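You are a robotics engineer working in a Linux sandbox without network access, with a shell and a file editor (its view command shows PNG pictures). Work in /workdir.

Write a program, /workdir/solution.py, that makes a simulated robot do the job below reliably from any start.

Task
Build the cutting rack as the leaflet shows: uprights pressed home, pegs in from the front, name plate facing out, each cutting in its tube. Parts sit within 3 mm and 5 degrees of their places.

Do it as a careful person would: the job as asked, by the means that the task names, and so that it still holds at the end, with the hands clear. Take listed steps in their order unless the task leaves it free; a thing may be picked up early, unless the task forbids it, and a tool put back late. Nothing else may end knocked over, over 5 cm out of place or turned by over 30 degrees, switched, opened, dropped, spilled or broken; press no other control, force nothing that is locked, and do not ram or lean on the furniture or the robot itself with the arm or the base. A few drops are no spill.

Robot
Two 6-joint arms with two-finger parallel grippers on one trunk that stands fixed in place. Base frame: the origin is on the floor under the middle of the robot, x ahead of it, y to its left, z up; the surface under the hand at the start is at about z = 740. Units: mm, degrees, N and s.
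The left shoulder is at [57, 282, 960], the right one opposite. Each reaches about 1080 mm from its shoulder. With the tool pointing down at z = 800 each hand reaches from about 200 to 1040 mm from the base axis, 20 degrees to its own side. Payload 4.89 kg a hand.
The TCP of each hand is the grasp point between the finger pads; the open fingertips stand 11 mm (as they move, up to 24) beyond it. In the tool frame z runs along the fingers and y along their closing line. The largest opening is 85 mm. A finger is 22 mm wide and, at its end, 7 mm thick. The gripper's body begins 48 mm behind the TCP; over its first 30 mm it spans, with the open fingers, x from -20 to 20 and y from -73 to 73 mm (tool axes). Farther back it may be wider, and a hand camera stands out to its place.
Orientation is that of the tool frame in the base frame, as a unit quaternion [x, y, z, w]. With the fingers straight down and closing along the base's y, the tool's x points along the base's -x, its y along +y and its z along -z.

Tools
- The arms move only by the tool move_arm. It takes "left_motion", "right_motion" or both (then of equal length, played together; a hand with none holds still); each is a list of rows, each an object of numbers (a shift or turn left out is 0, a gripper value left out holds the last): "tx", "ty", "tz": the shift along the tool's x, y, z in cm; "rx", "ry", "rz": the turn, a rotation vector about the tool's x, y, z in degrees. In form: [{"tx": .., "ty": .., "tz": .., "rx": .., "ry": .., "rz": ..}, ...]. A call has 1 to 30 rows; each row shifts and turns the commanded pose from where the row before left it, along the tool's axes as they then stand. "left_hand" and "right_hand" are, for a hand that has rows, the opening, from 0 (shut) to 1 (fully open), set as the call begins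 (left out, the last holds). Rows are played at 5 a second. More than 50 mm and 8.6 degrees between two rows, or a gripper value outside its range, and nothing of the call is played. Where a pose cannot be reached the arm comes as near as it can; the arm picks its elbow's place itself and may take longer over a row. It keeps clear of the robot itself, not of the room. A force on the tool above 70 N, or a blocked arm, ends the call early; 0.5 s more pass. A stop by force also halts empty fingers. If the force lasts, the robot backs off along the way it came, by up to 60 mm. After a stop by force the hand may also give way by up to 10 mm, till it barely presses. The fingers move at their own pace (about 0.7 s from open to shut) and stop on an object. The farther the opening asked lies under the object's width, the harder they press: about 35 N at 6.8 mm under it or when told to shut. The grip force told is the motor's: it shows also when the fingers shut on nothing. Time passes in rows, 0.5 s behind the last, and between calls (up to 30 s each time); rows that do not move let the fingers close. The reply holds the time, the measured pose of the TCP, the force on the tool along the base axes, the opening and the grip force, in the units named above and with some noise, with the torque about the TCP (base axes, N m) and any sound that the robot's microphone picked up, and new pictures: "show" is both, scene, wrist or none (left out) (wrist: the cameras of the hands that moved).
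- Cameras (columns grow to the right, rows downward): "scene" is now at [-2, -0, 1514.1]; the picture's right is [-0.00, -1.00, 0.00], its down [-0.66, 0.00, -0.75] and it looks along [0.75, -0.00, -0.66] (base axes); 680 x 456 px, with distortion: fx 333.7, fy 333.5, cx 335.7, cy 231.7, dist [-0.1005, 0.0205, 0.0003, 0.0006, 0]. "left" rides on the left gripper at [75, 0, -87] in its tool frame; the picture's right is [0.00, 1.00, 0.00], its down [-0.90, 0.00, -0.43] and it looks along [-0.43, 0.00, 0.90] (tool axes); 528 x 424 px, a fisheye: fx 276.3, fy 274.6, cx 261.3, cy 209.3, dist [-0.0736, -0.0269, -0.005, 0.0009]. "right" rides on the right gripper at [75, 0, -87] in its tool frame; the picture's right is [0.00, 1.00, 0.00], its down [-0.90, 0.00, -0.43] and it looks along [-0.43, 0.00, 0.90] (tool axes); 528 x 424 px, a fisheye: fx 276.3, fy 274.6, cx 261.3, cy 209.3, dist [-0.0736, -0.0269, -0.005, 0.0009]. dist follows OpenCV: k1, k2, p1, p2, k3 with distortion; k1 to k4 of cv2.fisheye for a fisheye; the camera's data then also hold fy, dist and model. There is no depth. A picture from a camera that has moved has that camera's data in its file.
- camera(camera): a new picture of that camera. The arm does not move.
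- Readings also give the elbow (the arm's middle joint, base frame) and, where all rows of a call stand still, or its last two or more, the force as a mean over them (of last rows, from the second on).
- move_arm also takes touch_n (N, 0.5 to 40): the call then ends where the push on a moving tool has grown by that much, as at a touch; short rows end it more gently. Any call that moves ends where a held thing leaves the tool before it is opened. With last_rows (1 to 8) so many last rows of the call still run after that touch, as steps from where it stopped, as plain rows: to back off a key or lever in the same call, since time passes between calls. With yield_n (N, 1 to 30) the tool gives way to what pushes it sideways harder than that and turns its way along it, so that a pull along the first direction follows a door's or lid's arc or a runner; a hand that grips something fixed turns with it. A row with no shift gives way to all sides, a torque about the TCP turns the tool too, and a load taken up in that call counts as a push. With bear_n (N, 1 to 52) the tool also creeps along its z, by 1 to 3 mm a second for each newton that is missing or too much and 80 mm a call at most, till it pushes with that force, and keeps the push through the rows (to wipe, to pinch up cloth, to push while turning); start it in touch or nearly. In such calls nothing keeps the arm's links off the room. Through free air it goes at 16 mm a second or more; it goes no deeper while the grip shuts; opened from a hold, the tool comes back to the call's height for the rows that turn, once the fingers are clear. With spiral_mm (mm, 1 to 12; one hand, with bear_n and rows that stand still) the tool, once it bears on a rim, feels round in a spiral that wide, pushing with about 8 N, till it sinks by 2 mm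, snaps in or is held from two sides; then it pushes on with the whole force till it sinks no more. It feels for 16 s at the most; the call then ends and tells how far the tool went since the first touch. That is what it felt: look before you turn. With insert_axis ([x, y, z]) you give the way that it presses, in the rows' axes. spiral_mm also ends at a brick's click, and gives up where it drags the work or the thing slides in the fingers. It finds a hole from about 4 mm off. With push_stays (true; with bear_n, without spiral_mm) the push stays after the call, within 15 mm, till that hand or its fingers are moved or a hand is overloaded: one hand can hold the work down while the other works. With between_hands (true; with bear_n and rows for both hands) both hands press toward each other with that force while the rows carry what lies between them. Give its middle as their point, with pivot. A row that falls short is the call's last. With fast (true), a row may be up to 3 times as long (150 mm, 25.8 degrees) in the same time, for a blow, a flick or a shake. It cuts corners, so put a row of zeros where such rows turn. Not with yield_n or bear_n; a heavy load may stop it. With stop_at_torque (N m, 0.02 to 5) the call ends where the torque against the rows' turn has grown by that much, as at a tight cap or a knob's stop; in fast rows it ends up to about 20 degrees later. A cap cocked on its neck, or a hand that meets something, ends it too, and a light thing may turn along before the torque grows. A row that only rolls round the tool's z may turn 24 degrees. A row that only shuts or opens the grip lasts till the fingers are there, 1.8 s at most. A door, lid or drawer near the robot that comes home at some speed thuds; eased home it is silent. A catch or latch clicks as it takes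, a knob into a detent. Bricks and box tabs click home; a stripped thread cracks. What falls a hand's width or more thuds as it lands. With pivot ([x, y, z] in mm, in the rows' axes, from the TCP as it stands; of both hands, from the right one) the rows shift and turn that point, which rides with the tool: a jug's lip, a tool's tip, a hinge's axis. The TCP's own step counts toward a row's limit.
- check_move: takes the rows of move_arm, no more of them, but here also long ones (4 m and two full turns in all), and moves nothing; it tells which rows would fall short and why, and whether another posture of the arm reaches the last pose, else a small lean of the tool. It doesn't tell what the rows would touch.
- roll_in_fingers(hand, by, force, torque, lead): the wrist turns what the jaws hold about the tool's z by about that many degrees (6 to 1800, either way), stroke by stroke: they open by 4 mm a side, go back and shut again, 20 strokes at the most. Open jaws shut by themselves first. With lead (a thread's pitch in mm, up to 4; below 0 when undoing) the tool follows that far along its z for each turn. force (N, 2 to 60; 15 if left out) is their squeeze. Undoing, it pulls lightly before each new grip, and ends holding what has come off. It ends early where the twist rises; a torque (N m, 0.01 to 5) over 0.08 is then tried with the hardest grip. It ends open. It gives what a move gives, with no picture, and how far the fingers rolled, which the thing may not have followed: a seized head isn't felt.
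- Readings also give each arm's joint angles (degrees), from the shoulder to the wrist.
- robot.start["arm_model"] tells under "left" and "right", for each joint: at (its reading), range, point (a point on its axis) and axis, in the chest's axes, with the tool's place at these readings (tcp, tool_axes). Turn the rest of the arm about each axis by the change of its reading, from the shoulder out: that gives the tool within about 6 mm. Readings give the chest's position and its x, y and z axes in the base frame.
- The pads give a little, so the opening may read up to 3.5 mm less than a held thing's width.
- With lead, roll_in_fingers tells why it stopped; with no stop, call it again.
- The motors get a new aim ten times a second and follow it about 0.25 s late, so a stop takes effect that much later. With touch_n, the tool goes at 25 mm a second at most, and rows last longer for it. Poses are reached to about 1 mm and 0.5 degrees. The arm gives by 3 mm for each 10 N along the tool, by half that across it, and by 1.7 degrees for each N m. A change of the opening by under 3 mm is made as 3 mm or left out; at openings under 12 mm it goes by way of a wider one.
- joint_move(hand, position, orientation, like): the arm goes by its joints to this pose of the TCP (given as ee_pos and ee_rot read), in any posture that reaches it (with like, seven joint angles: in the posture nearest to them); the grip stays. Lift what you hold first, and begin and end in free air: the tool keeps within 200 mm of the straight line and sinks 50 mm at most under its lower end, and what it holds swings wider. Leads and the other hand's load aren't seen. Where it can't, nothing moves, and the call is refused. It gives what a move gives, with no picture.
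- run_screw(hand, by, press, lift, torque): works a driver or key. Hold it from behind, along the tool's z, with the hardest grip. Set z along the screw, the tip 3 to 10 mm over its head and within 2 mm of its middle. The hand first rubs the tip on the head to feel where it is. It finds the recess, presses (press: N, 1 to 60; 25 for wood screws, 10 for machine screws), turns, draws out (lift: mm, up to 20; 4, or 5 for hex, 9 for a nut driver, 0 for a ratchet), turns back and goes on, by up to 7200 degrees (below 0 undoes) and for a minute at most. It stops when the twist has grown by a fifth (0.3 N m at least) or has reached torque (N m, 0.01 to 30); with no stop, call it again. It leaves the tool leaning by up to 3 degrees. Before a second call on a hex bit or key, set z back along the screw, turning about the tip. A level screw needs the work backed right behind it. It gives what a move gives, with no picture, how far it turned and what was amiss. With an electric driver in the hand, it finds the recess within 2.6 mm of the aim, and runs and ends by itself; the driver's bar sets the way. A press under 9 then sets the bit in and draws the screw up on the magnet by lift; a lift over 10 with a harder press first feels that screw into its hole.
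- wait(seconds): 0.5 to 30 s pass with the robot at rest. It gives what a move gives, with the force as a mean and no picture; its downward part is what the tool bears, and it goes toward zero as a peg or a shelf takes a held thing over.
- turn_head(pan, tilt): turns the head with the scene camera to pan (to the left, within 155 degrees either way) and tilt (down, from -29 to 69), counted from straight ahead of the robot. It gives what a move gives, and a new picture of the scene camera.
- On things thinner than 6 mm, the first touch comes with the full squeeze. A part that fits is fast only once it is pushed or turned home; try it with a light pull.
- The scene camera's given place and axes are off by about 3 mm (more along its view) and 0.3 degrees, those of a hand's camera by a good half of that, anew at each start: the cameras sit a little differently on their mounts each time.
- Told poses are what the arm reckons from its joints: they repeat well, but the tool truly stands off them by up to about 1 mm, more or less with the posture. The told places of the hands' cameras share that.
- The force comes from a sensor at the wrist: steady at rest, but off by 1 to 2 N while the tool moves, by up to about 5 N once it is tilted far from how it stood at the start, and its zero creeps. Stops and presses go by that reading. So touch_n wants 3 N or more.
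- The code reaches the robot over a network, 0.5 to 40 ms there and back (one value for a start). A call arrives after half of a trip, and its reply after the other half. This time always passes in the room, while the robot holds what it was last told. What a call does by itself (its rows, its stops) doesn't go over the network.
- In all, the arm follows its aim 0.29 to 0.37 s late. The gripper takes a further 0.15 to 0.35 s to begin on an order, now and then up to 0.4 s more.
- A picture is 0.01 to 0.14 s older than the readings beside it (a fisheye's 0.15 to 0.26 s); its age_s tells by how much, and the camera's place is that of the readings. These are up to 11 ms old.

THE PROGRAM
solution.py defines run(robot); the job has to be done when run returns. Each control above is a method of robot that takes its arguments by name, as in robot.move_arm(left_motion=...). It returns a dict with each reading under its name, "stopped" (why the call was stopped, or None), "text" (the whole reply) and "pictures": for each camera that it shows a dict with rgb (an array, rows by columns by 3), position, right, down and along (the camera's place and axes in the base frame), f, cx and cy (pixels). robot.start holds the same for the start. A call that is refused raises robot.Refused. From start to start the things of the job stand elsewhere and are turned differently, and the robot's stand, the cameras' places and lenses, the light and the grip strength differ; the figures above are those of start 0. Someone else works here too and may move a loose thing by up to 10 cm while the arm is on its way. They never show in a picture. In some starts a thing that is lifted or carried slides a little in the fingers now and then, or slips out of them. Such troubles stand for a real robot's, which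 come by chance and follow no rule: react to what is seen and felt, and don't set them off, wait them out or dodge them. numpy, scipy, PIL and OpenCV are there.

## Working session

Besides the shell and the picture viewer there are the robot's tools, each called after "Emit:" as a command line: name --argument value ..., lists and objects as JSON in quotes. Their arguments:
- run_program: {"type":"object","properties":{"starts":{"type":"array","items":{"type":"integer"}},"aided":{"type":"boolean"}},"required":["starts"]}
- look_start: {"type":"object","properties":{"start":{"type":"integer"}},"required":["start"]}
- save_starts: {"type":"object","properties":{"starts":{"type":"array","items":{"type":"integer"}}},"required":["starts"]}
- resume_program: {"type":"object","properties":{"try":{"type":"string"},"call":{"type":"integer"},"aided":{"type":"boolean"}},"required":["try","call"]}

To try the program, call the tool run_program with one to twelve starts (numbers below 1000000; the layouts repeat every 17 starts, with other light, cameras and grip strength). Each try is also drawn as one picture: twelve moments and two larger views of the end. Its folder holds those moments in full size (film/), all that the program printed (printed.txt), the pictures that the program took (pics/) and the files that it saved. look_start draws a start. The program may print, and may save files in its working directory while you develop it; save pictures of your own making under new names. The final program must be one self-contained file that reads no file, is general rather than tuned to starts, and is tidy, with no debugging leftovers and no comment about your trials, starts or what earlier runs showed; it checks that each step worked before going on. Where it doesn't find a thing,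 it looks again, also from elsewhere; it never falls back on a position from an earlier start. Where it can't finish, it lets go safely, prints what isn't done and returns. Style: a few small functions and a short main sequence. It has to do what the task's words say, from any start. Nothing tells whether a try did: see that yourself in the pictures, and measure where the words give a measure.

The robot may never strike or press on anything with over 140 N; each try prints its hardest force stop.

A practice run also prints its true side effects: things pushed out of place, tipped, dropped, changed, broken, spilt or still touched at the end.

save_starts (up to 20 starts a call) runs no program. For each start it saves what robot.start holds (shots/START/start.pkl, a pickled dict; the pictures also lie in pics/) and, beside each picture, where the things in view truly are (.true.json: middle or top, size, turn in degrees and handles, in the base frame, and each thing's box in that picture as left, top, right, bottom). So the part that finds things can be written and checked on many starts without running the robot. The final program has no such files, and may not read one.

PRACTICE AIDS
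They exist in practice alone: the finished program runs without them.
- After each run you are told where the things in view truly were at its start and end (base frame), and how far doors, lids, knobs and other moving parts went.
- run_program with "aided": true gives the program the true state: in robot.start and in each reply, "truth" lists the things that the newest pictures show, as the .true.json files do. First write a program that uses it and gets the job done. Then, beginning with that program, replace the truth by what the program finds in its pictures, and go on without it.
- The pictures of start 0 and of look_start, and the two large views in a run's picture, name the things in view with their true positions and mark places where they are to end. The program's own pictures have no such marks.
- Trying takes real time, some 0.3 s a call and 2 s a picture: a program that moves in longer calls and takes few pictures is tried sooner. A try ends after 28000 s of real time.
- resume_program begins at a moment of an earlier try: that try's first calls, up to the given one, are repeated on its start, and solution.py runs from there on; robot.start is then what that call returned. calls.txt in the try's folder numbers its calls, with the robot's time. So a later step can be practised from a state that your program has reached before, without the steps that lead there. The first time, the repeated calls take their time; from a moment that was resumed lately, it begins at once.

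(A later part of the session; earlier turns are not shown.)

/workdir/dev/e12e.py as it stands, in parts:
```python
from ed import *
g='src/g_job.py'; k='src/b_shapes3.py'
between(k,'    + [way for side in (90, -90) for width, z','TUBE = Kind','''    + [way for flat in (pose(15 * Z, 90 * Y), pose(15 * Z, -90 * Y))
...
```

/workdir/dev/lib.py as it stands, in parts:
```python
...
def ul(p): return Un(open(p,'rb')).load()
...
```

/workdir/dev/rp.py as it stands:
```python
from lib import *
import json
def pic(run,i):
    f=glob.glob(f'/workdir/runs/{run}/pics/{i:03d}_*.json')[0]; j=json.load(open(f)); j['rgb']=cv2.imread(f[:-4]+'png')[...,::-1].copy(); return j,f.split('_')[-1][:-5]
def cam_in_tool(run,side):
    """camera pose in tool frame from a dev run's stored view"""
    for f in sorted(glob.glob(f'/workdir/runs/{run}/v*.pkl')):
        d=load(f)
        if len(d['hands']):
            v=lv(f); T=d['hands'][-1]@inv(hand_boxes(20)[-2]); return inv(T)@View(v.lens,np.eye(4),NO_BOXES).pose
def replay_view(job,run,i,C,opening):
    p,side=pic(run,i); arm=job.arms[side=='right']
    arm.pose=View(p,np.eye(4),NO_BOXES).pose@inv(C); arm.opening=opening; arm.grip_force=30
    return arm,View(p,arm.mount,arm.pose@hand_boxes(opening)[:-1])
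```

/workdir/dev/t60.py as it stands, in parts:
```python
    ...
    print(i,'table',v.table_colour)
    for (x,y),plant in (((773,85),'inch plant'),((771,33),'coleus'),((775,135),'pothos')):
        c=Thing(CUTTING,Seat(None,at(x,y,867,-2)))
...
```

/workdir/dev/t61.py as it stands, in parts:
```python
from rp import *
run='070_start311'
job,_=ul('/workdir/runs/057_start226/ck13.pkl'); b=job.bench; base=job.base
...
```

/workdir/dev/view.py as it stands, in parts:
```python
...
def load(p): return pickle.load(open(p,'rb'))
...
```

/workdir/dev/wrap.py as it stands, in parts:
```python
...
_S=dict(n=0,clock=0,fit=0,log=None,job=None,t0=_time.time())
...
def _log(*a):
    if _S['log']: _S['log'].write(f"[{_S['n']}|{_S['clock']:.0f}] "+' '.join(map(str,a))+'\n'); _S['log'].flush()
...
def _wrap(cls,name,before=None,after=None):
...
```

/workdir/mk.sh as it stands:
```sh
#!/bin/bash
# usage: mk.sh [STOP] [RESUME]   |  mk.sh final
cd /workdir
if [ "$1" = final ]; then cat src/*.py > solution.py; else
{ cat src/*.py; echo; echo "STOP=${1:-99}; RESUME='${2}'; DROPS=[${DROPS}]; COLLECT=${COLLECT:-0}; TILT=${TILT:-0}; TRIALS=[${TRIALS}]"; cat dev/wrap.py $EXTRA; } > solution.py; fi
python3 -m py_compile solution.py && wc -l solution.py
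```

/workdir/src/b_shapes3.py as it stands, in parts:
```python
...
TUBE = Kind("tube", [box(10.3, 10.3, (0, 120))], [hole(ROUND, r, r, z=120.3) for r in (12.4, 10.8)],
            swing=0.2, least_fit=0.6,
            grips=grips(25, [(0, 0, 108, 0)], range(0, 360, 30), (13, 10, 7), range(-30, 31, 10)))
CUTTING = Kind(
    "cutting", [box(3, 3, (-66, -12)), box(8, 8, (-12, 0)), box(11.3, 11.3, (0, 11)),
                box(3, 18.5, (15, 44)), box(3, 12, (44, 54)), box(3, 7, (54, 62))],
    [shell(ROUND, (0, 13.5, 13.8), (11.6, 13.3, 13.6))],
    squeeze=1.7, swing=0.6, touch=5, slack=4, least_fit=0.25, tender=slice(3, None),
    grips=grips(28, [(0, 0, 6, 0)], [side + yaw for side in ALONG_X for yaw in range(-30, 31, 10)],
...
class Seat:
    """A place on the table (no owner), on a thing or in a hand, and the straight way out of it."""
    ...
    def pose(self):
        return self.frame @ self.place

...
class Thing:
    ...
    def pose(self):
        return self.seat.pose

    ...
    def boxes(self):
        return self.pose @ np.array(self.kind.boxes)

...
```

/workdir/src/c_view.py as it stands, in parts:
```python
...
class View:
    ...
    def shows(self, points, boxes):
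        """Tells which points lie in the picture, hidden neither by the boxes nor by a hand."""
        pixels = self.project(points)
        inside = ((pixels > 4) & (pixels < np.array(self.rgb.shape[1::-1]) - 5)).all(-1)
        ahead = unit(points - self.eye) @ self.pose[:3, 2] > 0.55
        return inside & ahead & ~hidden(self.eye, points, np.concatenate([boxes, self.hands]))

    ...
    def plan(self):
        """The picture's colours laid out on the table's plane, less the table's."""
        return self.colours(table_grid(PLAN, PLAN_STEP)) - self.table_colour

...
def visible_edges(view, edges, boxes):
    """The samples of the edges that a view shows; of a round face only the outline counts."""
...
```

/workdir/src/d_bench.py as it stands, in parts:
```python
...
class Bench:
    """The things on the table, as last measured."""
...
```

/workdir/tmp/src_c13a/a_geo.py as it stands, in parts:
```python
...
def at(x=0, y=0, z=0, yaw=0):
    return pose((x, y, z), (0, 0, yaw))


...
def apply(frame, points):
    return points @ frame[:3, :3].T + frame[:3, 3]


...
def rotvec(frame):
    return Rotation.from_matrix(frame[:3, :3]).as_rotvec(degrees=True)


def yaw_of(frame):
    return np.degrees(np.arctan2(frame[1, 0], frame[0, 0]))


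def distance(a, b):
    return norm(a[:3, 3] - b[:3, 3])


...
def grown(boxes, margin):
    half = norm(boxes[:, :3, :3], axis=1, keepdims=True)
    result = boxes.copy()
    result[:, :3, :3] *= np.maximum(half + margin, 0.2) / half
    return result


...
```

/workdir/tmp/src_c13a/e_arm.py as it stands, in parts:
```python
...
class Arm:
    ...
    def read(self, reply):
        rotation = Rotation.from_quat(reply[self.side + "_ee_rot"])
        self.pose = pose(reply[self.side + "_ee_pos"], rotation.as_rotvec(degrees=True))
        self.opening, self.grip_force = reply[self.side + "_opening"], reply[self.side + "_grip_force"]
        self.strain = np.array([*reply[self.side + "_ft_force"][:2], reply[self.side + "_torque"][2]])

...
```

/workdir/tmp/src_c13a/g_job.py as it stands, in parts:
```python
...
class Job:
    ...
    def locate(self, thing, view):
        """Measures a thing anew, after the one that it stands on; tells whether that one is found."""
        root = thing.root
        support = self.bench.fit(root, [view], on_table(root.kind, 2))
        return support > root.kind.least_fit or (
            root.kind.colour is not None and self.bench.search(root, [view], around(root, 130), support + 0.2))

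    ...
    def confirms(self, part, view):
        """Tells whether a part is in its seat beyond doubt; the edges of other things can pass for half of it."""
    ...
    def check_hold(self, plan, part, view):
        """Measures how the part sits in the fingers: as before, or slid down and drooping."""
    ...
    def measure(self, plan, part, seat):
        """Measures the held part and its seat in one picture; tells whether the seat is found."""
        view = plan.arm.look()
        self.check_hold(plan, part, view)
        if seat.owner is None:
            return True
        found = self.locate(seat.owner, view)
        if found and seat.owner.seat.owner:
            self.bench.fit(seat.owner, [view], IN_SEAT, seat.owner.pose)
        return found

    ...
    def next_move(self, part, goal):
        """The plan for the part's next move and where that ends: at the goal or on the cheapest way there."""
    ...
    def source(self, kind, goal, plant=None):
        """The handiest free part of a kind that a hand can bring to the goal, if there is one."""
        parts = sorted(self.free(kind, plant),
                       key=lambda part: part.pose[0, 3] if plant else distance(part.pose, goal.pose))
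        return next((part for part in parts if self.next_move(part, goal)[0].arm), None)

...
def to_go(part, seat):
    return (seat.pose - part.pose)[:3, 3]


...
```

```bash
cd /workdir && sed -n '/=== STEP 15/,/=== STEP 18/p' runs/071_start311/log.txt | cut -c1-150; cd dev; cat > t62.py <<'E'
from rp import *
run='070_start311'
job,_=ul('/workdir/runs/071_start311/ck16.pkl'); b=job.bench; base=job.base
C=cam_in_tool('071_start311','left')
tubes=[t for t in job.done if t.kind is TUBE]
seat=Seat(tubes[4],at(z=120),(0,0,74))
c=job.source(CUTTING,seat,'inch plant'); plan,_=job.next_move(c,seat); print(c.pose[:3,3],plan.arm.side)
f0=Bench.fit
def fit(b,t,views,*a,**k):
    p=t.pose; r=f0(b,t,views,*a,**k); print('   fit',t.kind.name,round(float(r),2),(t.pose@at(z=120*(t.kind is TUBE)))[:3,3],rotvec(t.pose)); return r
Bench.fit=fit
for i in (681,686): arm,v=replay_view(job,run,i,C,42); print(i,job.shows(c,v))
miss = inv(arm.pose) @ c.pose @ plan.tool
c.seat=Seat(arm,pose(miss[:3, 3] * (X + Z), rotvec(miss) * Y) @ inv(plan.tool))
arm,v=replay_view(job,run,692,C,26.5); job.check_hold(plan,c,v)
for i in (695,702):
    arm,v=replay_view(job,run,i,C,26.5); arm.look=lambda: v; print(i,job.measure(plan,c,seat),to_go(c,seat))
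c.seat=seat
for i in (706,709):
    arm,v=replay_view(job,run,i,C,42); print(i,job.confirms(c,v),len(visible_edges(v,c.edges,grown(b.boxes(),-1.5))))
c.seat=seat
arm,v=replay_view(job,run,714,C,42); print(i,job.confirms(c,v))
E
OMP_NUM_THREADS=1 python3 t62.py
```

```text
[583|879] === STEP 15 cutting (resume call 583) real 919
[583|879] PICK cutting coleus [700.3 540.2 815. ] left cost 2.5 w 28 o 42 at [-0.  -0.  27.4] z [0.0, 0.0, -1.0] yaw 78 spare 256
[586|891]   l grip 42.0 -> 42.0 0.1 F [0.6, 0.0, 0.7] 
[588|892]   fit400 v588 cutting block sup 0.76 d 0.6 0.4 0.0 / 0.00 0.00 -0.09  at 759.6 528.3 -12.00
[588|892]   fit401 v588 cutting sup 0.56 d 0.1 0.1 0.0 / -0.02 0.05 0.00
[590|897]   l move touch_n=6 err [0.1 0.2 1.6] -0.10yaw F [0.5, 0.2, 0.5] T0.02 42.0 
[592|898]   fit402 v592 cutting block sup 0.80 d 0.1 0.2 0.0 / 0.00 0.00 0.16  at 759.7 528.4 -11.83
[592|898]   fit403 v592 cutting sup 0.81 d -0.0 0.2 0.0 / -0.07 0.04 0.01
[594|900]   l grip 26.3 -> 26.4 1.0 F [0.6, 0.2, 0.9] 
[595|905]   l move touch_n=25 err [-0.2 -0.4 -0.1] 0.00yaw F [1.2, -0.1, 0.0] T0.00 26.4 
[597|906]   fit404 v597 cutting HELD sup 0.78 d 0.0 0.1 0.0 / -0.00 0.00 0.00
[597|906]   fit405 v597 cutting HELD sup 0.75 d -0.1 0.1 0.2 / -0.00 0.00 0.00
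[597|906]   fit406 v597 cutting HELD sup 0.79 d -0.1 -0.0 0.2 / -0.01 -0.00 -0.00
[597|906] PLACE cutting [769.8  31.1 867.7]
[601|915]   fit407 v601 cutting HELD sup 0.70 d -0.0 -0.0 -0.0 / 0.00 -0.00 -0.00
[601|915]   fit408 v601 cutting HELD sup 0.68 d -0.0 -0.0 -0.3 / 0.00 0.01 -0.00
[601|915]   fit409 v601 cutting HELD sup 0.69 d -0.0 -0.0 0.0 / 0.00 0.01 -0.00
[601|915]   fit410 v601 base sup 0.69 d 0.1 1.0 0.0 / 0.00 0.00 0.22  at 771.1 161.9 -2.43
[601|915]   fit411 v601 tube sup 1.00 d -0.0 -0.1 -0.0 / 0.27 -0.01 -0.00
[602|916]   l move touch_n=12 err [0.3 0.  0.4] -0.06yaw F [0.2, 0.0, 0.5] T0.01 26.4 
[604|923]   l move touch_n=5 err [ 0.2 -0.2  0.2] -0.00yaw F [0.6, 0.2, 0.3] T0.01 26.4 
[606|924]   fit412 v606 cutting HELD sup 0.78 d 0.0 0.1 0.0 / -0.01 -0.00 0.00
[606|924]   fit413 v606 cutting HELD sup 0.78 d -0.0 0.1 0.1 / -0.00 -0.01 -0.00
[606|924]   fit414 v606 cutting HELD sup 0.76 d -0.0 0.0 0.1 / -0.00 -0.01 -0.00
[606|924]   fit415 v606 base sup 0.79 d -0.3 -0.2 0.0 / 0.00 0.00 -0.13  at 770.7 161.7 -2.56
[606|924]   fit416 v606 tube sup 0.38 d 0.0 0.0 0.0 / -0.00 -0.00 -0.00
[607|926]   l grip 42.0 -> 42.0 0.0 F [0.4, 0.0, 0.9] 
[610|930]   fit417 v610 base sup 0.67 d -0.1 0.2 0.0 / 0.00 0.00 0.18  at 770.6 161.9 -2.38
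[610|930]   fit418 v610 cutting sup 0.70 d -0.2 -0.1 0.0 / 0.03 -0.04 -0.01
[613|934]   fit419 v613 base sup 0.77 d -0.7 -0.0 0.0 / 0.00 0.00 0.34  at 769.9 161.8 -2.04
[613|934]   fit420 v613 cutting sup 0.63 d -0.1 -0.1 -0.0 / 0.04 -0.03 -0.00
[613|934] === STEP 16 cutting (resume call 613) real 971
[613|934] PICK cutting inch plant [759.7 528.4 815. ] left cost 2.4 w 28 o 42 at [-0.  -0.  27.4] z [0.0, 0.0, -1.0] yaw 78 spare 200
[615|940]   l grip 42.0 -> 42.0 0.0 F [0.4, 0.1, 0.4] 
[617|941]   fit421 v617 cutting block sup 0.86 d -0.4 -0.5 0.0 / 0.00 0.00 -0.04  at 759.3 528.0 -11.87
[617|941]   fit422 v617 cutting sup 0.70 d 0.1 -0.0 -0.0 / 0.05 0.00 0.00
[619|947]   l move touch_n=6 err [-0.1 -0.3 -0.4] -0.06yaw F [0.8, 0.4, 0.9] T0.01 42.0 
[621|948]   fit423 v621 cutting block sup 0.87 d -0.2 0.2 0.0 / 0.00 0.00 -0.14  at 759.1 528.2 -12.01
[621|948]   fit424 v621 cutting sup 0.69 d 0.2 0.2 0.0 / -0.09 -0.03 0.00
[623|950]   l grip 26.3 -> 26.4 0.6 F [0.9, -0.3, 0.7] 
[624|954]   l move touch_n=25 err [-0.6 -0.6  0.3] -0.00yaw F [0.7, 0.5, 0.2] T0.01 26.4 
[626|956]   fit425 v626 cutting HELD sup 0.75 d -0.1 -0.0 -0.1 / -0.00 -0.01 0.00
[626|956]   fit426 v626 cutting HELD sup 0.78 d 0.0 -0.0 -0.3 / -0.00 -0.01 0.00
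[626|956]   fit427 v626 cutting HELD sup 0.78 d 0.0 -0.0 -0.0 / -0.00 -0.01 0.00
[626|956] PLACE cutting [772.   83.9 867.6]
[630|964]   fit428 v629 cutting HELD sup 0.83 d -0.0 0.0 -0.0 / -0.01 -0.00 -0.00
[630|964]   fit429 v629 cutting HELD sup 0.81 d -0.0 0.1 -0.8 / -0.00 0.02 0.00
[630|964]   fit430 v629 cutting HELD sup 0.78 d 0.0 0.0 -0.1 / -0.00 0.03 -0.00
[630|964]   fit431 v629 base sup 0.73 d 0.7 -0.2 0.0 / 0.00 0.00 -0.21  at 770.6 161.6 -2.25
[630|964]   fit432 v629 tube sup 0.95 d -0.0 -0.0 -0.0 / 0.03 0.02 0.00
[631|965]   l move touch_n=12 err [ 0.2  0.2 -0.4] 0.09yaw F [0.8, -0.1, 0.6] T0.02 26.4 
[632|966]   l move touch_n=12 err [ 0.2  0.  -0.3] 0.09yaw F [0.5, 0.0, 0.8] T0.02 26.4 
[633|973]   l move touch_n=5 err [-0.6 -0.1  0.2] -0.00yaw F [0.8, 0.3, 1.3] T0.01 26.4 
[635|974]   fit433 v635 cutting HELD sup 0.81 d -0.0 -0.2 -0.0 / -0.00 -0.01 -0.00
[635|974]   fit434 v635 cutting HELD sup 0.89 d -0.0 0.0 -1.5 / -0.00 0.02 -0.00
[635|974]   fit435 v635 cutting HELD sup 0.92 d 0.0 0.0 -0.1 / -0.00 0.03 -0.00
[635|974]   fit436 v635 base sup 0.73 d 0.1 0.2 0.0 / 0.00 0.00 -0.18  at 770.7 161.8 -2.43
[635|974]   fit437 v635 tube sup 0.70 d -0.0 -0.1 -0.0 / 0.60 -0.12 0.00
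[636|975]   l grip 42.0 -> 42.4 0.0 F [0.5, 0.2, 0.8] 
[639|979]   fit438 v639 base sup 0.64 d -0.4 0.0 0.0 / 0.00 0.00 0.10  at 770.3 161.8 -2.33
[639|979]   fit439 v639 cutting sup 0.54 d 0.1 0.2 0.0 / -0.07 0.01 -0.01
[642|983]   fit440 v642 base sup 0.75 d -0.3 0.0 0.0 / 0.00 0.00 0.27  at 770.0 161.9 -2.06
[642|983]   fit441 v642 cutting sup 0.70 d -0.0 0.3 -0.0 / -0.07 0.01 0.01
[642|983] === STEP 17 cutting (resume call 642) real 1013
[642|983] PICK cutting coleus [ 848.5 -209.3  815. ] right cost 6.6 w 28 o 42 at [-0.7 -4.1 27.3] z [0.07, 0.35, -0.93] yaw 80 spare 130
[645|995]   r grip 42.0 -> 42.4 0.0 F [-0.7, 0.2, 1.4] 
[647|996]   fit442 v647 cutting block sup 0.79 d 0.2 -0.5 0.0 / 0.00 0.00 -0.06  at 848.6 -209.8 -0.52
[647|996]   fit443 v647 cutting sup 0.67 d -0.0 0.1 0.0 / -0.02 0.02 0.00
[649|1001]   r move touch_n=6 err [ 0.  -0.3 -1.3] -0.21yaw F [-0.9, 0.3, 1.1] T-0.09 42.4 
[651|1002]   fit444 v651 cutting block sup 0.71 d -0.3 0.2 0.0 / 0.00 0.00 -0.04  at 848.3 -209.6 -0.56
[651|1002]   fit445 v651 cutting sup 0.49 d 0.0 0.1 0.1 / -0.00 0.03 0.00
[653|1004]   r grip 26.3 -> 26.8 0.8 F [-0.7, 0.2, 0.8] 
[654|1009]   r move touch_n=25 err [ 0.  -0.1 -1.3] -0.00yaw F [-0.4, 0.5, 0.3] T-0.08 26.8 
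[656|1010]   fit446 v656 cutting HELD sup 0.68 d 0.0 0.1 -0.0 / -0.00 -0.01 0.00
[656|1010]   fit447 v656 cutting HELD sup 0.70 d 0.0 0.2 -0.0 / -0.00 -0.03 0.00
[656|1010]   fit448 v656 cutting HELD sup 0.69 d 0.0 0.0 -0.0 / 0.00 -0.02 0.00
[656|1010] PLACE cutting [776.3 188.  867.2]
[659|1017]   fit449 v659 cutting HELD sup 0.73 d -0.0 -0.1 -0.0 / 0.00 -0.01 -0.00
[659|1017]   fit450 v659 cutting HELD sup 0.73 d 0.0 0.2 0.4 / -0.00 -0.02 0.00
[659|1017]   fit451 v659 cutting HELD sup 0.67 d 0.0 -0.0 0.0 / 0.00 -0.01 -0.00
[659|1017]   fit452 v659 base sup 0.63 d 0.4 -0.5 0.0 / 0.00 0.00 -0.43  at 770.4 161.3 -2.50
[659|1017]   fit453 v659 tube sup 0.93 d -0.0 -0.0 -0.0 / 0.15 -0.07 0.00
[660|1018]   r move touch_n=12 err [ 0.9 -0.2 -0.3] -0.08yaw F [-0.8, 0.3, 1.1] T-0.08 26.8 
[661|1019]   r move touch_n=12 err [-0.7 -0.1  0. ] -0.08yaw F [-0.7, 0.3, 1.0] T-0.09 26.8 
[662|1020]   r move touch_n=12 err [ 0.3  0.2 -0.4] 0.01yaw F [-0.9, 0.2, 1.2] T-0.10 26.8 
[663|1027]   r move touch_n=5 err [ 0.6 -0.3  1.2] -0.02yaw F [-0.7, 0.4, 1.4] T-0.09 26.8 
[665|1028]   fit454 v665 cutting HELD sup 0.57 d 0.0 0.0 0.0 / 0.00 0.00 0.00
[665|1028]   fit455 v665 cutting HELD sup 0.70 d 0.0 0.3 0.6 / -0.00 -0.04 0.00
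[665|1028]   fit456 v665 cutting HELD sup 0.63 d 0.0 0.1 -0.0 / 0.00 -0.01 0.00
[665|1028]   fit457 v665 base sup 0.57 d 0.0 0.1 0.0 / 0.00 0.00 -0.21  at 770.4 161.4 -2.71
[665|1028]   fit458 v665 tube sup 0.42 d 0.0 0.0 0.0 / -0.00 0.00 -0.00
[666|1029]   r grip 42.0 -> 41.6 0.0 F [-0.9, 0.5, 1.3] 
[669|1033]   fit459 v669 base sup 0.47 d 0.0 0.2 0.0 / 0.00 0.00 0.17  at 770.4 161.6 -2.54
[669|1033]   fit460 v669 cutting sup 0.47 d -0.1 0.0 0.0 / -0.01 -0.03 -0.00
[669|1033] === STEP 18 cutting (resume call 669) real 1061
[759.71 528.45 815.  ] left
   fit cutting block 0.86 [759.26 528.29 740.  ] [  0.     0.   -11.77]
   fit cutting 0.72 [759.24 528.5  815.04] [ -0.03  -0.06 -11.77]
681 True
   fit cutting block 0.86 [759.08 528.14 740.  ] [  0.     0.   -11.86]
   fit cutting 0.7 [759.06 528.43 815.05] [ -0.07  -0.06 -11.86]
686 True
   fit cutting 0.81 [758.   529.09 888.49] [ -0.04  -0.08 -12.01]
   fit cutting 0.73 [758.3  529.05 887.59] [ -0.05  -0.09 -12.01]
   fit cutting 0.74 [758.33 529.06 887.57] [ -0.08  -0.09 -12.01]
   fit cutting 0.78 [772.22  85.17 941.61] [-0.45  0.17 -1.96]
   fit cutting 0.76 [772.44  85.19 940.97] [-0.46  0.16 -1.96]
   fit cutting 0.76 [772.53  85.19 940.87] [-0.48  0.16 -1.96]
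   fit base 0.67 [771.03 162.23 740.  ] [ 0.    0.   -2.18]
   fit tube 0.93 [773.25  84.73 867.57] [-0.31  0.15 -2.28]
695 True [  1.04  -0.43 -74.04]
   fit cutting 0.89 [772.86  85.77 866.85] [-0.18  0.22 -2.44]
   fit cutting 0.89 [773.39  85.8  866.76] [-0.21  0.22 -2.44]
   fit cutting 0.84 [773.48  85.83 866.89] [-0.25  0.22 -2.44]
   fit base 0.72 [770.95 162.01 740.  ] [ 0.    0.   -2.49]
   fit tube 0.88 [773.37  88.71 867.6 ] [-2.13  0.38 -2.59]
702 True [0.52 2.95 0.75]
   fit base 0.59 [770.71 161.98 740.  ] [ 0.    0.   -2.31]
   fit cutting 0.36 [773.54  88.57 867.59] [-2.09  0.43 -2.41]
706 False 36
   fit base 0.74 [770.18 162.26 740.  ] [ 0.    0.   -2.12]
   fit cutting 0.11 [773.25  88.85 867.59] [-2.09  0.42 -2.22]
   fit cutting 0.15 [773.25  88.85 867.59] [-2.09  0.42 -2.22]
709 False 27
   fit base 0.75 [770.14 162.27 740.  ] [ 0.    0.   -2.11]
   fit cutting 0.19 [773.06  88.99 867.6 ] [-2.13  0.37 -2.21]
   fit cutting 0.11 [773.06  88.99 867.6 ] [-2.13  0.37 -2.21]
709 False
```

```bash
cd /workdir && python3 - <<'E'
p='src/g_job.py'; s=open(p).read()
old="""        found = self.locate(seat.owner, view)
        if found and seat.owner.seat.owner:
"""
new="""        found = self.locate(seat.owner, view)
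        covered = part.kind is CUTTING and distance(part.pose, seat.pose) < 40    # the cork would pass for the rim
        if found and seat.owner.seat.owner and not covered:
"""
assert s.count(old)==1
open(p,'w').write(s.replace(old,new))
E
ls shots | head -3; python3 - <<'E'
import json,glob
f=sorted(glob.glob('/workdir/shots/*/pics/*scene.true.json')+glob.glob('/workdir/shots/*/*scene.true.json'))[0]
j=json.load(open(f)); print(f,type(j),len(j))
for t in (j if isinstance(j,list) else j.get('things',j)): print(t)
E
grep -l truth dev/x*.py; grep -B8 -A3 TROUBLE runs/071_start306/log.txt | cut -c1-170 | head -60
```

```text
0
1
10
/workdir/shots/0/pics/000_scene.true.json <class 'dict'> 2
{'name': 'rack base', 'centre': [846.0, 56.0, 756.0], 'size': [400.0, 80.0, 32.0], 'yaw': -93.0, 'tilt': 0, 'foot_top_z': [740.0, 772.0], 'box': [258, 223, 378, 247]}
{'name': 'locking peg', 'centre': [785.0, 388.0, 749.0], 'size': [20.0, 48.0, 18.0], 'yaw': -108.0, 'tilt': 0, 'foot_top_z': [740.0, 758.0], 'box': [212, 243, 224, 256]}
{'name': 'locking peg', 'centre': [818.0, 463.0, 749.0], 'size': [20.0, 48.0, 18.0], 'yaw': -63.0, 'tilt': 0, 'foot_top_z': [740.0, 758.0], 'box': [197, 236, 205, 248]}
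{'name': 'dark rail', 'centre': [720.0, 54.0, 756.0], 'size': [400.0, 52.0, 8.0], 'yaw': -93.0, 'tilt': 0, 'foot_top_z': [752.0, 760.0], 'box': [253, 252, 382, 270]}
{'name': 'green rail', 'centre': [988.0, 46.0, 756.0], 'size': [400.0, 52.0, 8.0], 'yaw': -90.0, 'tilt': 0, 'foot_top_z': [752.0, 760.0], 'box': [268, 204, 377, 214]}
{'name': 'rooting tube', 'centre': [752.0, 315.0, 808.0], 'size': [25.0, 25.0, 120.0], 'yaw': -90.0, 'tilt': 0, 'foot_top_z': [748.0, 868.0], 'box': [226, 225, 241, 254]}
{'name': 'pothos cutting', 'centre': [818.0, -329.0, 812.0], 'size': [37.0, 28.0, 127.0], 'yaw': -107.0, 'tilt': 0, 'foot_top_z': [749.0, 876.0], 'box': [431, 211, 444, 229]}
{'name': 'rooting tube', 'centre': [807.0, 315.0, 808.0], 'size': [25.0, 25.0, 120.0], 'yaw': -90.0, 'tilt': 0, 'foot_top_z': [748.0, 868.0], 'box': [231, 215, 244, 242]}
{'name': 'inch plant cutting', 'centre': [1016.0, 458.0, 812.0], 'size': [37.0, 28.0, 127.0], 'yaw': -85.0, 'tilt': 0, 'foot_top_z': [749.0, 876.0]}
{'name': 'rooting tube', 'centre': [862.0, 316.0, 808.0], 'size': [25.0, 25.0, 120.0], 'yaw': -90.0, 'tilt': 0, 'foot_top_z': [748.0, 868.0], 'box': [241, 213, 247, 231]}
{'name': 'coleus cutting', 'centre': [897.0, 447.0, 812.0], 'size': [37.0, 28.0, 127.0], 'yaw': -85.0, 'tilt': 0, 'foot_top_z': [749.0, 876.0], 'box': [204, 208, 210, 214]}
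{'name': 'rooting tube', 'centre': [745.0, -208.0, 808.0], 'size': [25.0, 25.0, 120.0], 'yaw': -94.0, 'tilt': 0, 'foot_top_z': [748.0, 868.0], 'box': [396, 226, 408, 255]}
{'name': 'pothos cutting', 'centre': [933.0, -364.0, 812.0], 'size': [37.0, 28.0, 127.0], 'yaw': -107.0, 'tilt': 0, 'foot_top_z': [749.0, 876.0], 'box': [434, 198, 440, 206]}
{'name': 'rooting tube', 'centre': [800.0, -212.0, 808.0], 'size': [25.0, 25.0, 120.0], 'yaw': -94.0, 'tilt': 0, 'foot_top_z': [748.0, 868.0], 'box': [395, 215, 406, 243]}
{'name': 'inch plant cutting', 'centre': [956.0, 452.0, 812.0], 'size': [37.0, 28.0, 127.0], 'yaw': -85.0, 'tilt': 0, 'foot_top_z': [749.0, 876.0]}
{'name': 'rooting tube', 'centre': [854.0, -216.0, 808.0], 'size': [25.0, 25.0, 120.0], 'yaw': -94.0, 'tilt': 0, 'foot_top_z': [748.0, 868.0], 'box': [393, 204, 404, 232]}
[316|448]   l grip 12.0 -> 20.0 27.7 F [-0.2, -0.7, -0.3] 
[317|450]   l move touch_n=25 err [-0.2 -0.3  0.5] -0.00yaw F [-0.8, -0.1, -0.9] T-0.01 20.0 
[319|451]   fit203 v319 peg HELD sup 0.93 d 0.0 0.5 0.0 / 0.00 0.03 -0.08
[319|451]   fit204 v319 peg HELD sup 0.95 d -0.0 0.7 -1.1 / -0.00 1.95 -0.04
[319|451]   fit205 v319 peg HELD sup 0.98 d 0.0 0.1 -0.1 / 0.00 0.20 0.01
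[319|451] PLACE peg [ 836.4 -119.1  842.3]
[320|453]   !! stopped in row 7 (left hand): the held thing left the tool; the commanded pose is now the measured one | ['heard: thud']
[320|453]   l move err [ 15.6 532.4  50.1] 27.23yaw F [-0.5, -0.2, -0.9] T0.02 12.6 stopped in row 7 (
[320|453] TROUBLE in travel : a move ended early: stopped in row 7 (left hand): the held thing left the tool; the commanded pose is now the measured one
[320|453] RECOVER peg
[321|454]   l grip 34.0 -> 34.4 0.1 F [-0.4, -0.3, -0.6] 
[326|466]   fit206 v326 base sup 0.84 d -1.0 0.6 0.0 / 0.00 0.00 -0.22  at 845.4 56.3 -2.65
--
[743|1223]   l grip 42.0 -> 42.5 0.1 F [-1.1, -0.7, -0.4] 
[745|1224]   fit483 v745 cutting block sup 0.80 d -0.2 0.3 0.0 / 0.00 0.00 -0.05  at 956.8 452.9 5.49
[745|1224]   fit484 v745 cutting sup 0.74 d 0.1 -0.1 0.0 / 0.01 0.08 0.00
[747|1229]   l move touch_n=6 err [ 0.2 -1.  -0.1] 0.35yaw F [-0.7, -0.6, -0.3] T0.06 42.5 
[749|1230]   fit485 v749 cutting block sup 0.87 d 0.3 0.0 0.0 / 0.00 0.00 0.04  at 957.1 452.9 5.54
[749|1230]   fit486 v749 cutting sup 0.71 d 0.1 0.0 0.0 / 0.03 0.07 -0.01
[751|1233]   l grip 26.3 -> 26.6 0.7 F [-0.5, -0.7, -0.5] 
[752|1237]   l move touch_n=25 err [0.4 1.1 0.5] 0.00yaw F [-0.3, -0.7, -0.7] T0.02 26.3 
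[761|1245] TROUBLE in check_hold : the cutting is not in the fingers
[761|1245] RECOVER cutting
[769|1254]   l grip 42.0 -> 42.5 0.0 F [-0.5, -0.8, -0.6] 
[773|1260]   fit487 v773 cutting block sup 0.87 d -0.5 -0.4 0.0 / 0.00 0.00 0.00  at 956.7 452.5 5.54
```

```bash
cd /workdir && cat > dev/x13.py <<'E'
# log the true spin of the current tube / cutting at each look and grip
def _true_spin(arm,tag):
    part=_S.get('part')
    if part is None or part.kind not in (TUBE,CUTTING): return
    c=apply(part.pose,part.kind.middle); T=[t for t in _S.get('truth',[]) if part.kind.name in t['name'] and 'centre' in t and norm(np.array(t['centre'])-c)<20]
    if T: _log('  SPIN',tag,part.kind.name,round((T[0]['yaw']+90-yaw_of(part.pose)+180)%360-180,1),'tilt',T[0].get('tilt'),'off',(np.array(T[0]['centre'])-c)@arm.pose[:3,:3],arm.opening,arm.grip_force)
_wrap(Job,'pick',lambda j,p,part,*a:_S.update(part=part))
_wrap(Arm,'look',after=lambda r,c,s:_true_spin(s,'look'))
def _after_grip(r,c,s,w):
    if _S.get('part') is not None and _S['part'].kind in (TUBE,CUTTING):
        s.robot.camera(camera=s.side); _true_spin(s,f'grip{w:.0f}')
_wrap(Arm,'grip',after=_after_grip)
E
EXTRA=dev/x13.py ./mk.sh
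```

```text
1591 solution.py
```

Emit:
run_program --starts '[306,305,265,280,302,300]' --aided true

```text
start 306: the program ran to its end; ended at 1370 s after 884 calls; force stops 0; side effects: none; picture: runs/072_start306/film.png
truly, at the start (base frame, mm): rack base middle [846.0, 56.0, 756.0], turned -93.0 degrees; locking peg middle [785.0, 388.0, 749.0], turned -108.0 degrees; locking peg middle [818.0, 463.0, 749.0], turned -63.0 degrees; dark rail middle [720.0, 54.0, 756.0], turned -93.0 degrees; green rail middle [988.0, 46.0, 756.0], turned -90.0 degrees; rooting tube middle [752.0, 315.0, 808.0], turned -90.0 degrees; pothos cutting middle [818.0, -329.0, 812.0], turned -107.0 degrees; rooting tube middle [807.0, 315.0, 808.0], turned -90.0 degrees; inch plant cutting middle [1016.0, 458.0, 812.0], turned -85.0 degrees; rooting tube middle [862.0, 316.0, 808.0], turned -90.0 degrees; coleus cutting middle [897.0, 447.0, 812.0], turned -85.0 degrees; rooting tube middle [745.0, -208.0, 808.0], turned -94.0 degrees; pothos cutting middle [933.0, -364.0, 812.0], turned -107.0 degrees; rooting tube middle [800.0, -212.0, 808.0], turned -94.0 degrees; inch plant cutting middle [956.0, 452.0, 812.0], turned -85.0 degrees; rooting tube middle [854.0, -216.0, 808.0], turned -94.0 degrees
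truly, at the end (base frame, mm): rack base middle [846.0, 56.0, 756.0], turned -93.0 degrees; locking peg middle [856.0, 231.0, 851.0], turned -92.0 degrees; locking peg middle [841.0, -119.0, 851.0], turned -92.0 degrees; dark rail middle [851.0, 55.0, 793.0], turned -92.0 degrees; green rail middle [851.0, 56.0, 838.0], turned -92.0 degrees; rooting tube middle [852.0, 82.0, 807.0], turned -92.0 degrees; pothos cutting middle [856.0, 185.0, 864.0], turned -93.0 degrees; rooting tube middle [854.0, 133.0, 807.0], turned -92.0 degrees; inch plant cutting middle [855.0, 134.0, 864.0], turned -92.0 degrees; rooting tube middle [856.0, 186.0, 807.0], turned -93.0 degrees; coleus cutting middle [846.0, -75.0, 864.0], turned -94.0 degrees; rooting tube middle [846.0, -74.0, 807.0], turned -93.0 degrees; pothos cutting middle [849.0, 29.0, 864.0], turned -93.0 degrees; rooting tube middle [847.0, -22.0, 807.0], turned -94.0 degrees; inch plant cutting middle [847.0, -22.0, 864.0], turned -93.0 degrees; rooting tube middle [849.0, 29.0, 807.0], turned -93.0 degrees
The green rail does not come up with the hand; trying again
A move ended early: stopped in row 5 (left hand): the held thing left the tool; the commanded pose is now the measured one; trying again
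The rack is built.

start 305: the program ran to its end; ended at 1130 s after 769 calls; force stops 0; side effects: none; picture: runs/072_start305/film.png
truly, at the start (base frame, mm): rack base middle [757.0, -42.0, 756.0], turned -94.0 degrees; locking peg middle [647.0, 299.0, 749.0], turned 35.0 degrees; locking peg middle [610.0, 365.0, 749.0], turned -95.0 degrees; dark rail middle [615.0, -51.0, 756.0], turned -94.0 degrees; green rail middle [866.0, -43.0, 756.0], turned -90.0 degrees; rooting tube middle [630.0, 215.0, 808.0], turned -90.0 degrees; pothos cutting middle [694.0, -459.0, 812.0], turned -76.0 degrees; rooting tube middle [685.0, 215.0, 808.0], turned -90.0 degrees; inch plant cutting middle [889.0, 338.0, 812.0], turned -85.0 degrees; rooting tube middle [740.0, 215.0, 808.0], turned -90.0 degrees; coleus cutting middle [770.0, 327.0, 812.0], turned -85.0 degrees; rooting tube middle [640.0, -314.0, 808.0], turned -88.0 degrees; pothos cutting middle [810.0, -429.0, 812.0], turned -76.0 degrees; rooting tube middle [695.0, -313.0, 808.0], turned -88.0 degrees; inch plant cutting middle [829.0, 333.0, 812.0], turned -85.0 degrees; rooting tube middle [750.0, -311.0, 808.0], turned -88.0 degrees
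truly, at the end (base frame, mm): rack base middle [757.0, -42.0, 756.0], turned -94.0 degrees; locking peg middle [771.0, 132.0, 851.0], turned -94.0 degrees; locking peg middle [748.0, -217.0, 851.0], turned -94.0 degrees; dark rail middle [762.0, -42.0, 793.0], turned -94.0 degrees; green rail middle [762.0, -42.0, 838.0], turned -94.0 degrees; rooting tube middle [764.0, -16.0, 807.0], turned -93.0 degrees; pothos cutting middle [770.0, 88.0, 864.0], turned -93.0 degrees; rooting tube middle [767.0, 35.0, 807.0], turned -94.0 degrees; inch plant cutting middle [766.0, 35.0, 864.0], turned -94.0 degrees; rooting tube middle [770.0, 88.0, 807.0], turned -94.0 degrees; coleus cutting middle [754.0, -172.0, 864.0], turned -93.0 degrees; rooting tube middle [754.0, -172.0, 807.0], turned -94.0 degrees; pothos cutting middle [760.0, -68.0, 864.0], turned -94.0 degrees; rooting tube middle [757.0, -119.0, 807.0], turned -94.0 degrees; inch plant cutting middle [757.0, -119.0, 864.0], turned -94.0 degrees; rooting tube middle [760.0, -68.0, 807.0], turned -94.0 degrees
The rack is built.

start 265: the program ran to its end; ended at 1243 s after 822 calls; force stops 0; side effects: none; picture: runs/072_start265/film.png
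truly, at the start (base frame, mm): rack base middle [854.0, 4.0, 756.0], turned -98.0 degrees; locking peg middle [810.0, 408.0, 749.0], turned -101.0 degrees; locking peg middle [707.0, 337.0, 749.0], turned -55.0 degrees; dark rail middle [720.0, 6.0, 756.0], turned -92.0 degrees; green rail middle [979.0, 16.0, 756.0], turned -89.0 degrees; rooting tube middle [730.0, 265.0, 808.0], turned -90.0 degrees; pothos cutting middle [822.0, -411.0, 812.0], turned -77.0 degrees; rooting tube middle [785.0, 265.0, 808.0], turned -90.0 degrees; inch plant cutting middle [1031.0, 382.0, 812.0], turned -79.0 degrees; rooting tube middle [840.0, 265.0, 808.0], turned -90.0 degrees; coleus cutting middle [913.0, 360.0, 812.0], turned -79.0 degrees; rooting tube middle [777.0, -255.0, 808.0], turned -96.0 degrees; pothos cutting middle [939.0, -384.0, 812.0], turned -77.0 degrees; rooting tube middle [832.0, -260.0, 808.0], turned -96.0 degrees; inch plant cutting middle [972.0, 371.0, 812.0], turned -79.0 degrees; rooting tube middle [886.0, -266.0, 808.0], turned -96.0 degrees
truly, at the end (base frame, mm): rack base middle [854.0, 4.0, 756.0], turned -98.0 degrees; locking peg middle [832.0, -169.0, 851.0], turned -98.0 degrees; locking peg middle [882.0, 178.0, 851.0], turned -98.0 degrees; dark rail middle [859.0, 4.0, 793.0], turned -98.0 degrees; green rail middle [859.0, 4.0, 838.0], turned -98.0 degrees; rooting tube middle [862.0, 29.0, 807.0], turned -98.0 degrees; pothos cutting middle [878.0, 132.0, 864.0], turned -99.0 degrees; rooting tube middle [870.0, 81.0, 807.0], turned -98.0 degrees; inch plant cutting middle [870.0, 82.0, 864.0], turned -98.0 degrees; rooting tube middle [877.0, 132.0, 807.0], turned -99.0 degrees; coleus cutting middle [840.0, -125.0,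 864.0], turned -98.0 degrees; rooting tube middle [848.0, -74.0, 807.0], turned -99.0 degrees; pothos cutting middle [856.0, -22.0, 864.0], turned -98.0 degrees; rooting tube middle [856.0, -22.0, 807.0], turned -98.0 degrees; inch plant cutting middle [848.0, -73.0, 864.0], turned -98.0 degrees; rooting tube middle [840.0, -125.0, 807.0], turned -98.0 degrees
The rack is built.

start 280: the program ran to its end; ended at 1152 s after 759 calls; force stops 0; side effects: none; picture: runs/072_start280/film.png
truly, at the start (base frame, mm): rack base middle [866.0, -14.0, 756.0], turned -92.0 degrees; locking peg middle [698.0, 347.0, 749.0], turned -110.0 degrees; locking peg middle [732.0, 451.0, 749.0], turned -112.0 degrees; dark rail middle [715.0, 2.0, 756.0], turned -87.0 degrees; green rail middle [972.0, -8.0, 756.0], turned -85.0 degrees; rooting tube middle [760.0, 267.0, 808.0], turned -93.0 degrees; pothos cutting middle [879.0, -354.0, 812.0], turned -101.0 degrees; rooting tube middle [815.0, 264.0, 808.0], turned -93.0 degrees; inch plant cutting middle [941.0, 431.0, 812.0], turned -55.0 degrees; rooting tube middle [870.0, 261.0, 808.0], turned -93.0 degrees; coleus cutting middle [842.0, 363.0, 812.0], turned -55.0 degrees; rooting tube middle [730.0, -265.0, 808.0], turned -90.0 degrees; pothos cutting middle [997.0, -377.0, 812.0], turned -101.0 degrees; rooting tube middle [785.0, -265.0, 808.0], turned -90.0 degrees; inch plant cutting middle [892.0, 397.0, 812.0], turned -55.0 degrees; rooting tube middle [840.0, -265.0, 808.0], turned -90.0 degrees
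truly, at the end (base frame, mm): rack base middle [866.0, -14.0, 756.0], turned -92.0 degrees; locking peg middle [875.0, 161.0, 851.0], turned -93.0 degrees; locking peg middle [862.0, -188.0, 851.0], turned -92.0 degrees; dark rail middle [871.0, -14.0, 793.0], turned -92.0 degrees; green rail middle [871.0, -14.0, 838.0], turned -92.0 degrees; rooting tube middle [866.0, -143.0, 807.0], turned -92.0 degrees; pothos cutting middle [876.0, 116.0, 864.0], turned -92.0 degrees; rooting tube middle [874.0, 64.0, 807.0], turned -92.0 degrees; inch plant cutting middle [873.0, 65.0, 864.0], turned -92.0 degrees; rooting tube middle [876.0, 116.0, 807.0], turned -92.0 degrees; coleus cutting middle [866.0, -143.0, 864.0], turned -92.0 degrees; rooting tube middle [868.0, -92.0, 807.0], turned -92.0 degrees; pothos cutting middle [869.0, -40.0, 864.0], turned -93.0 degrees; rooting tube middle [869.0, -39.0, 807.0], turned -92.0 degrees; inch plant cutting middle [868.0, -91.0, 864.0], turned -92.0 degrees; rooting tube middle [872.0, 13.0, 807.0], turned -92.0 degrees
The rack is built.

start 302: the program ran to its end; ended at 1181 s after 817 calls; force stops 0; side effects: none; picture: runs/072_start302/film.png
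truly, at the start (base frame, mm): rack base middle [835.0, 9.0, 756.0], turned -93.0 degrees; locking peg middle [725.0, 343.0, 749.0], turned -103.0 degrees; locking peg middle [739.0, 434.0, 749.0], turned -83.0 degrees; dark rail middle [734.0, 11.0, 756.0], turned -88.0 degrees; green rail middle [978.0, -16.0, 756.0], turned -88.0 degrees; rooting tube middle [730.0, 265.0, 808.0], turned -90.0 degrees; pothos cutting middle [880.0, -361.0, 812.0], turned -105.0 degrees; rooting tube middle [785.0, 265.0, 808.0], turned -90.0 degrees; inch plant cutting middle [974.0, 418.0, 812.0], turned -66.0 degrees; rooting tube middle [840.0, 265.0, 808.0], turned -90.0 degrees; coleus cutting middle [865.0, 369.0, 812.0], turned -66.0 degrees; rooting tube middle [728.0, -271.0, 808.0], turned -89.0 degrees; pothos cutting middle [996.0, -391.0, 812.0], turned -105.0 degrees; rooting tube middle [783.0, -269.0, 808.0], turned -89.0 degrees; inch plant cutting middle [920.0, 393.0, 812.0], turned -66.0 degrees; rooting tube middle [838.0, -268.0, 808.0], turned -89.0 degrees
truly, at the end (base frame, mm): rack base middle [835.0, 9.0, 756.0], turned -93.0 degrees; locking peg middle [846.0, 183.0, 851.0], turned -93.0 degrees; locking peg middle [830.0, -166.0, 851.0], turned -92.0 degrees; dark rail middle [840.0, 8.0, 793.0], turned -93.0 degrees; green rail middle [840.0, 8.0, 838.0], turned -93.0 degrees; rooting tube middle [841.0, 34.0, 807.0], turned -93.0 degrees; pothos cutting middle [847.0, 138.0, 864.0], turned -91.0 degrees; rooting tube middle [844.0, 86.0, 807.0], turned -92.0 degrees; inch plant cutting middle [843.0, 86.0, 864.0], turned -93.0 degrees; rooting tube middle [847.0, 138.0, 807.0], turned -93.0 degrees; coleus cutting middle [834.0, -121.0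, 864.0], turned -93.0 degrees; rooting tube middle [834.0, -122.0, 807.0], turned -93.0 degrees; pothos cutting middle [839.0, -17.0, 864.0], turned -93.0 degrees; rooting tube middle [837.0, -70.0, 807.0], turned -89.0 degrees; inch plant cutting middle [837.0, -69.0, 864.0], turned -93.0 degrees; rooting tube middle [839.0, -17.0, 807.0], turned -92.0 degrees
The cutting is not between the fingers; trying again
The cutting is not between the fingers; trying again
The rack is built.

start 300: the program ran to its end; ended at 1178 s after 786 calls; force stops 0; side effects: none; picture: runs/072_start300/film.png
truly, at the start (base frame, mm): rack base middle [845.0, -63.0, 756.0], turned -90.0 degrees; locking peg middle [709.0, 277.0, 749.0], turned -89.0 degrees; locking peg middle [737.0, 368.0, 749.0], turned 2.0 degrees; dark rail middle [741.0, -50.0, 756.0], turned -90.0 degrees; green rail middle [1012.0, -62.0, 756.0], turned -92.0 degrees; rooting tube middle [737.0, 206.0, 808.0], turned -88.0 degrees; pothos cutting middle [832.0, -463.0, 812.0], turned -81.0 degrees; rooting tube middle [792.0, 208.0, 808.0], turned -88.0 degrees; inch plant cutting middle [936.0, 336.0, 812.0], turned -98.0 degrees; rooting tube middle [847.0, 209.0, 808.0], turned -88.0 degrees; coleus cutting middle [817.0, 353.0, 812.0], turned -98.0 degrees; rooting tube middle [731.0, -315.0, 808.0], turned -90.0 degrees; pothos cutting middle [951.0, -444.0, 812.0], turned -81.0 degrees; rooting tube middle [786.0, -315.0, 808.0], turned -90.0 degrees; inch plant cutting middle [877.0, 345.0, 812.0], turned -98.0 degrees; rooting tube middle [841.0, -316.0, 808.0], turned -90.0 degrees
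truly, at the end (base frame, mm): rack base middle [845.0, -63.0, 756.0], turned -90.0 degrees; locking peg middle [847.0, 112.0, 851.0], turned -90.0 degrees; locking peg middle [849.0, -238.0, 851.0], turned -89.0 degrees; dark rail middle [850.0, -63.0, 793.0], turned -90.0 degrees; green rail middle [850.0, -63.0, 838.0], turned -90.0 degrees; rooting tube middle [850.0, -37.0, 807.0], turned -89.0 degrees; pothos cutting middle [850.0, 66.0, 864.0], turned -90.0 degrees; rooting tube middle [850.0, 14.0, 807.0], turned -90.0 degrees; inch plant cutting middle [850.0, 15.0, 864.0], turned -90.0 degrees; rooting tube middle [849.0, 67.0, 807.0], turned -90.0 degrees; coleus cutting middle [851.0, -193.0, 864.0], turned -90.0 degrees; rooting tube middle [851.0, -193.0, 807.0], turned -89.0 degrees; pothos cutting middle [849.0, -88.0, 864.0], turned -89.0 degrees; rooting tube middle [851.0, -141.0, 807.0], turned -89.0 degrees; inch plant cutting middle [851.0, -141.0, 864.0], turned -98.0 degrees; rooting tube middle [850.0, -89.0, 807.0], turned -90.0 degrees
The rack is built.
```

```bash
cd /workdir && cat > dev/spin.py <<'E'
import glob,re,sys
for f in sorted(glob.glob(f'/workdir/runs/{sys.argv[1]}*/log.txt')):
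    for blk in open(f).read().split('PICK')[1:]:
        s=re.findall(r'SPIN (\S+) \S+ (\S+) tilt (\S+) off \[(.*?)\] (\S+) (\S+)',blk)
        if s and max(abs(float(x[1])) for x in s)>float(sys.argv[2]):
            print(f.split('/')[-2][4:],re.sub(r'\s+',' ',blk.split('\n')[0])[:130]); print('     ',' '.join(f'{x[0][0]}{float(x[1]):+.0f}({x[5]})' for x in s))
E
python3 dev/spin.py 072 1.6
```

```text
start300  cutting inch plant [876. 344. 815.] left cost 9.8 w 28 o 42 at [-1.9 5.3 27.3] z [0.1, -0.46, -0.88] yaw -78 spare 121
      g-0(0.1) l-0(0.2) l-0(0.2) g-0(0.2) l+0(0.9) l-0(0.5) l-8(1.2) g-8(0.0) l-8(0.0)
start302  tube [ 782.7 -268.9 748. ] right cost 2.5 w 25 o 39 at [ -0. 0. 122.1] z [0.0, 0.0, -1.0] yaw 1 spare 164
      g+0(0.0) l+0(0.0) l-0(0.1) g-0(22.9) l+0(22.5) l+4(22.3) l+4(21.9) g+4(0.1) l+4(0.0)
start302  cutting pothos [ 879.3 -361.8 815. ] right cost 9.1 w 28 o 42 at [-1.9 -5.3 27.3] z [0.27, 0.39, -0.88] yaw 55 spare 161
      g-0(0.1) l-0(0.1) l-0(0.0) g-0(0.5) l+0(0.4) l+1(0.8) l+1(0.9) g+2(0.1) l+2(0.0)
```

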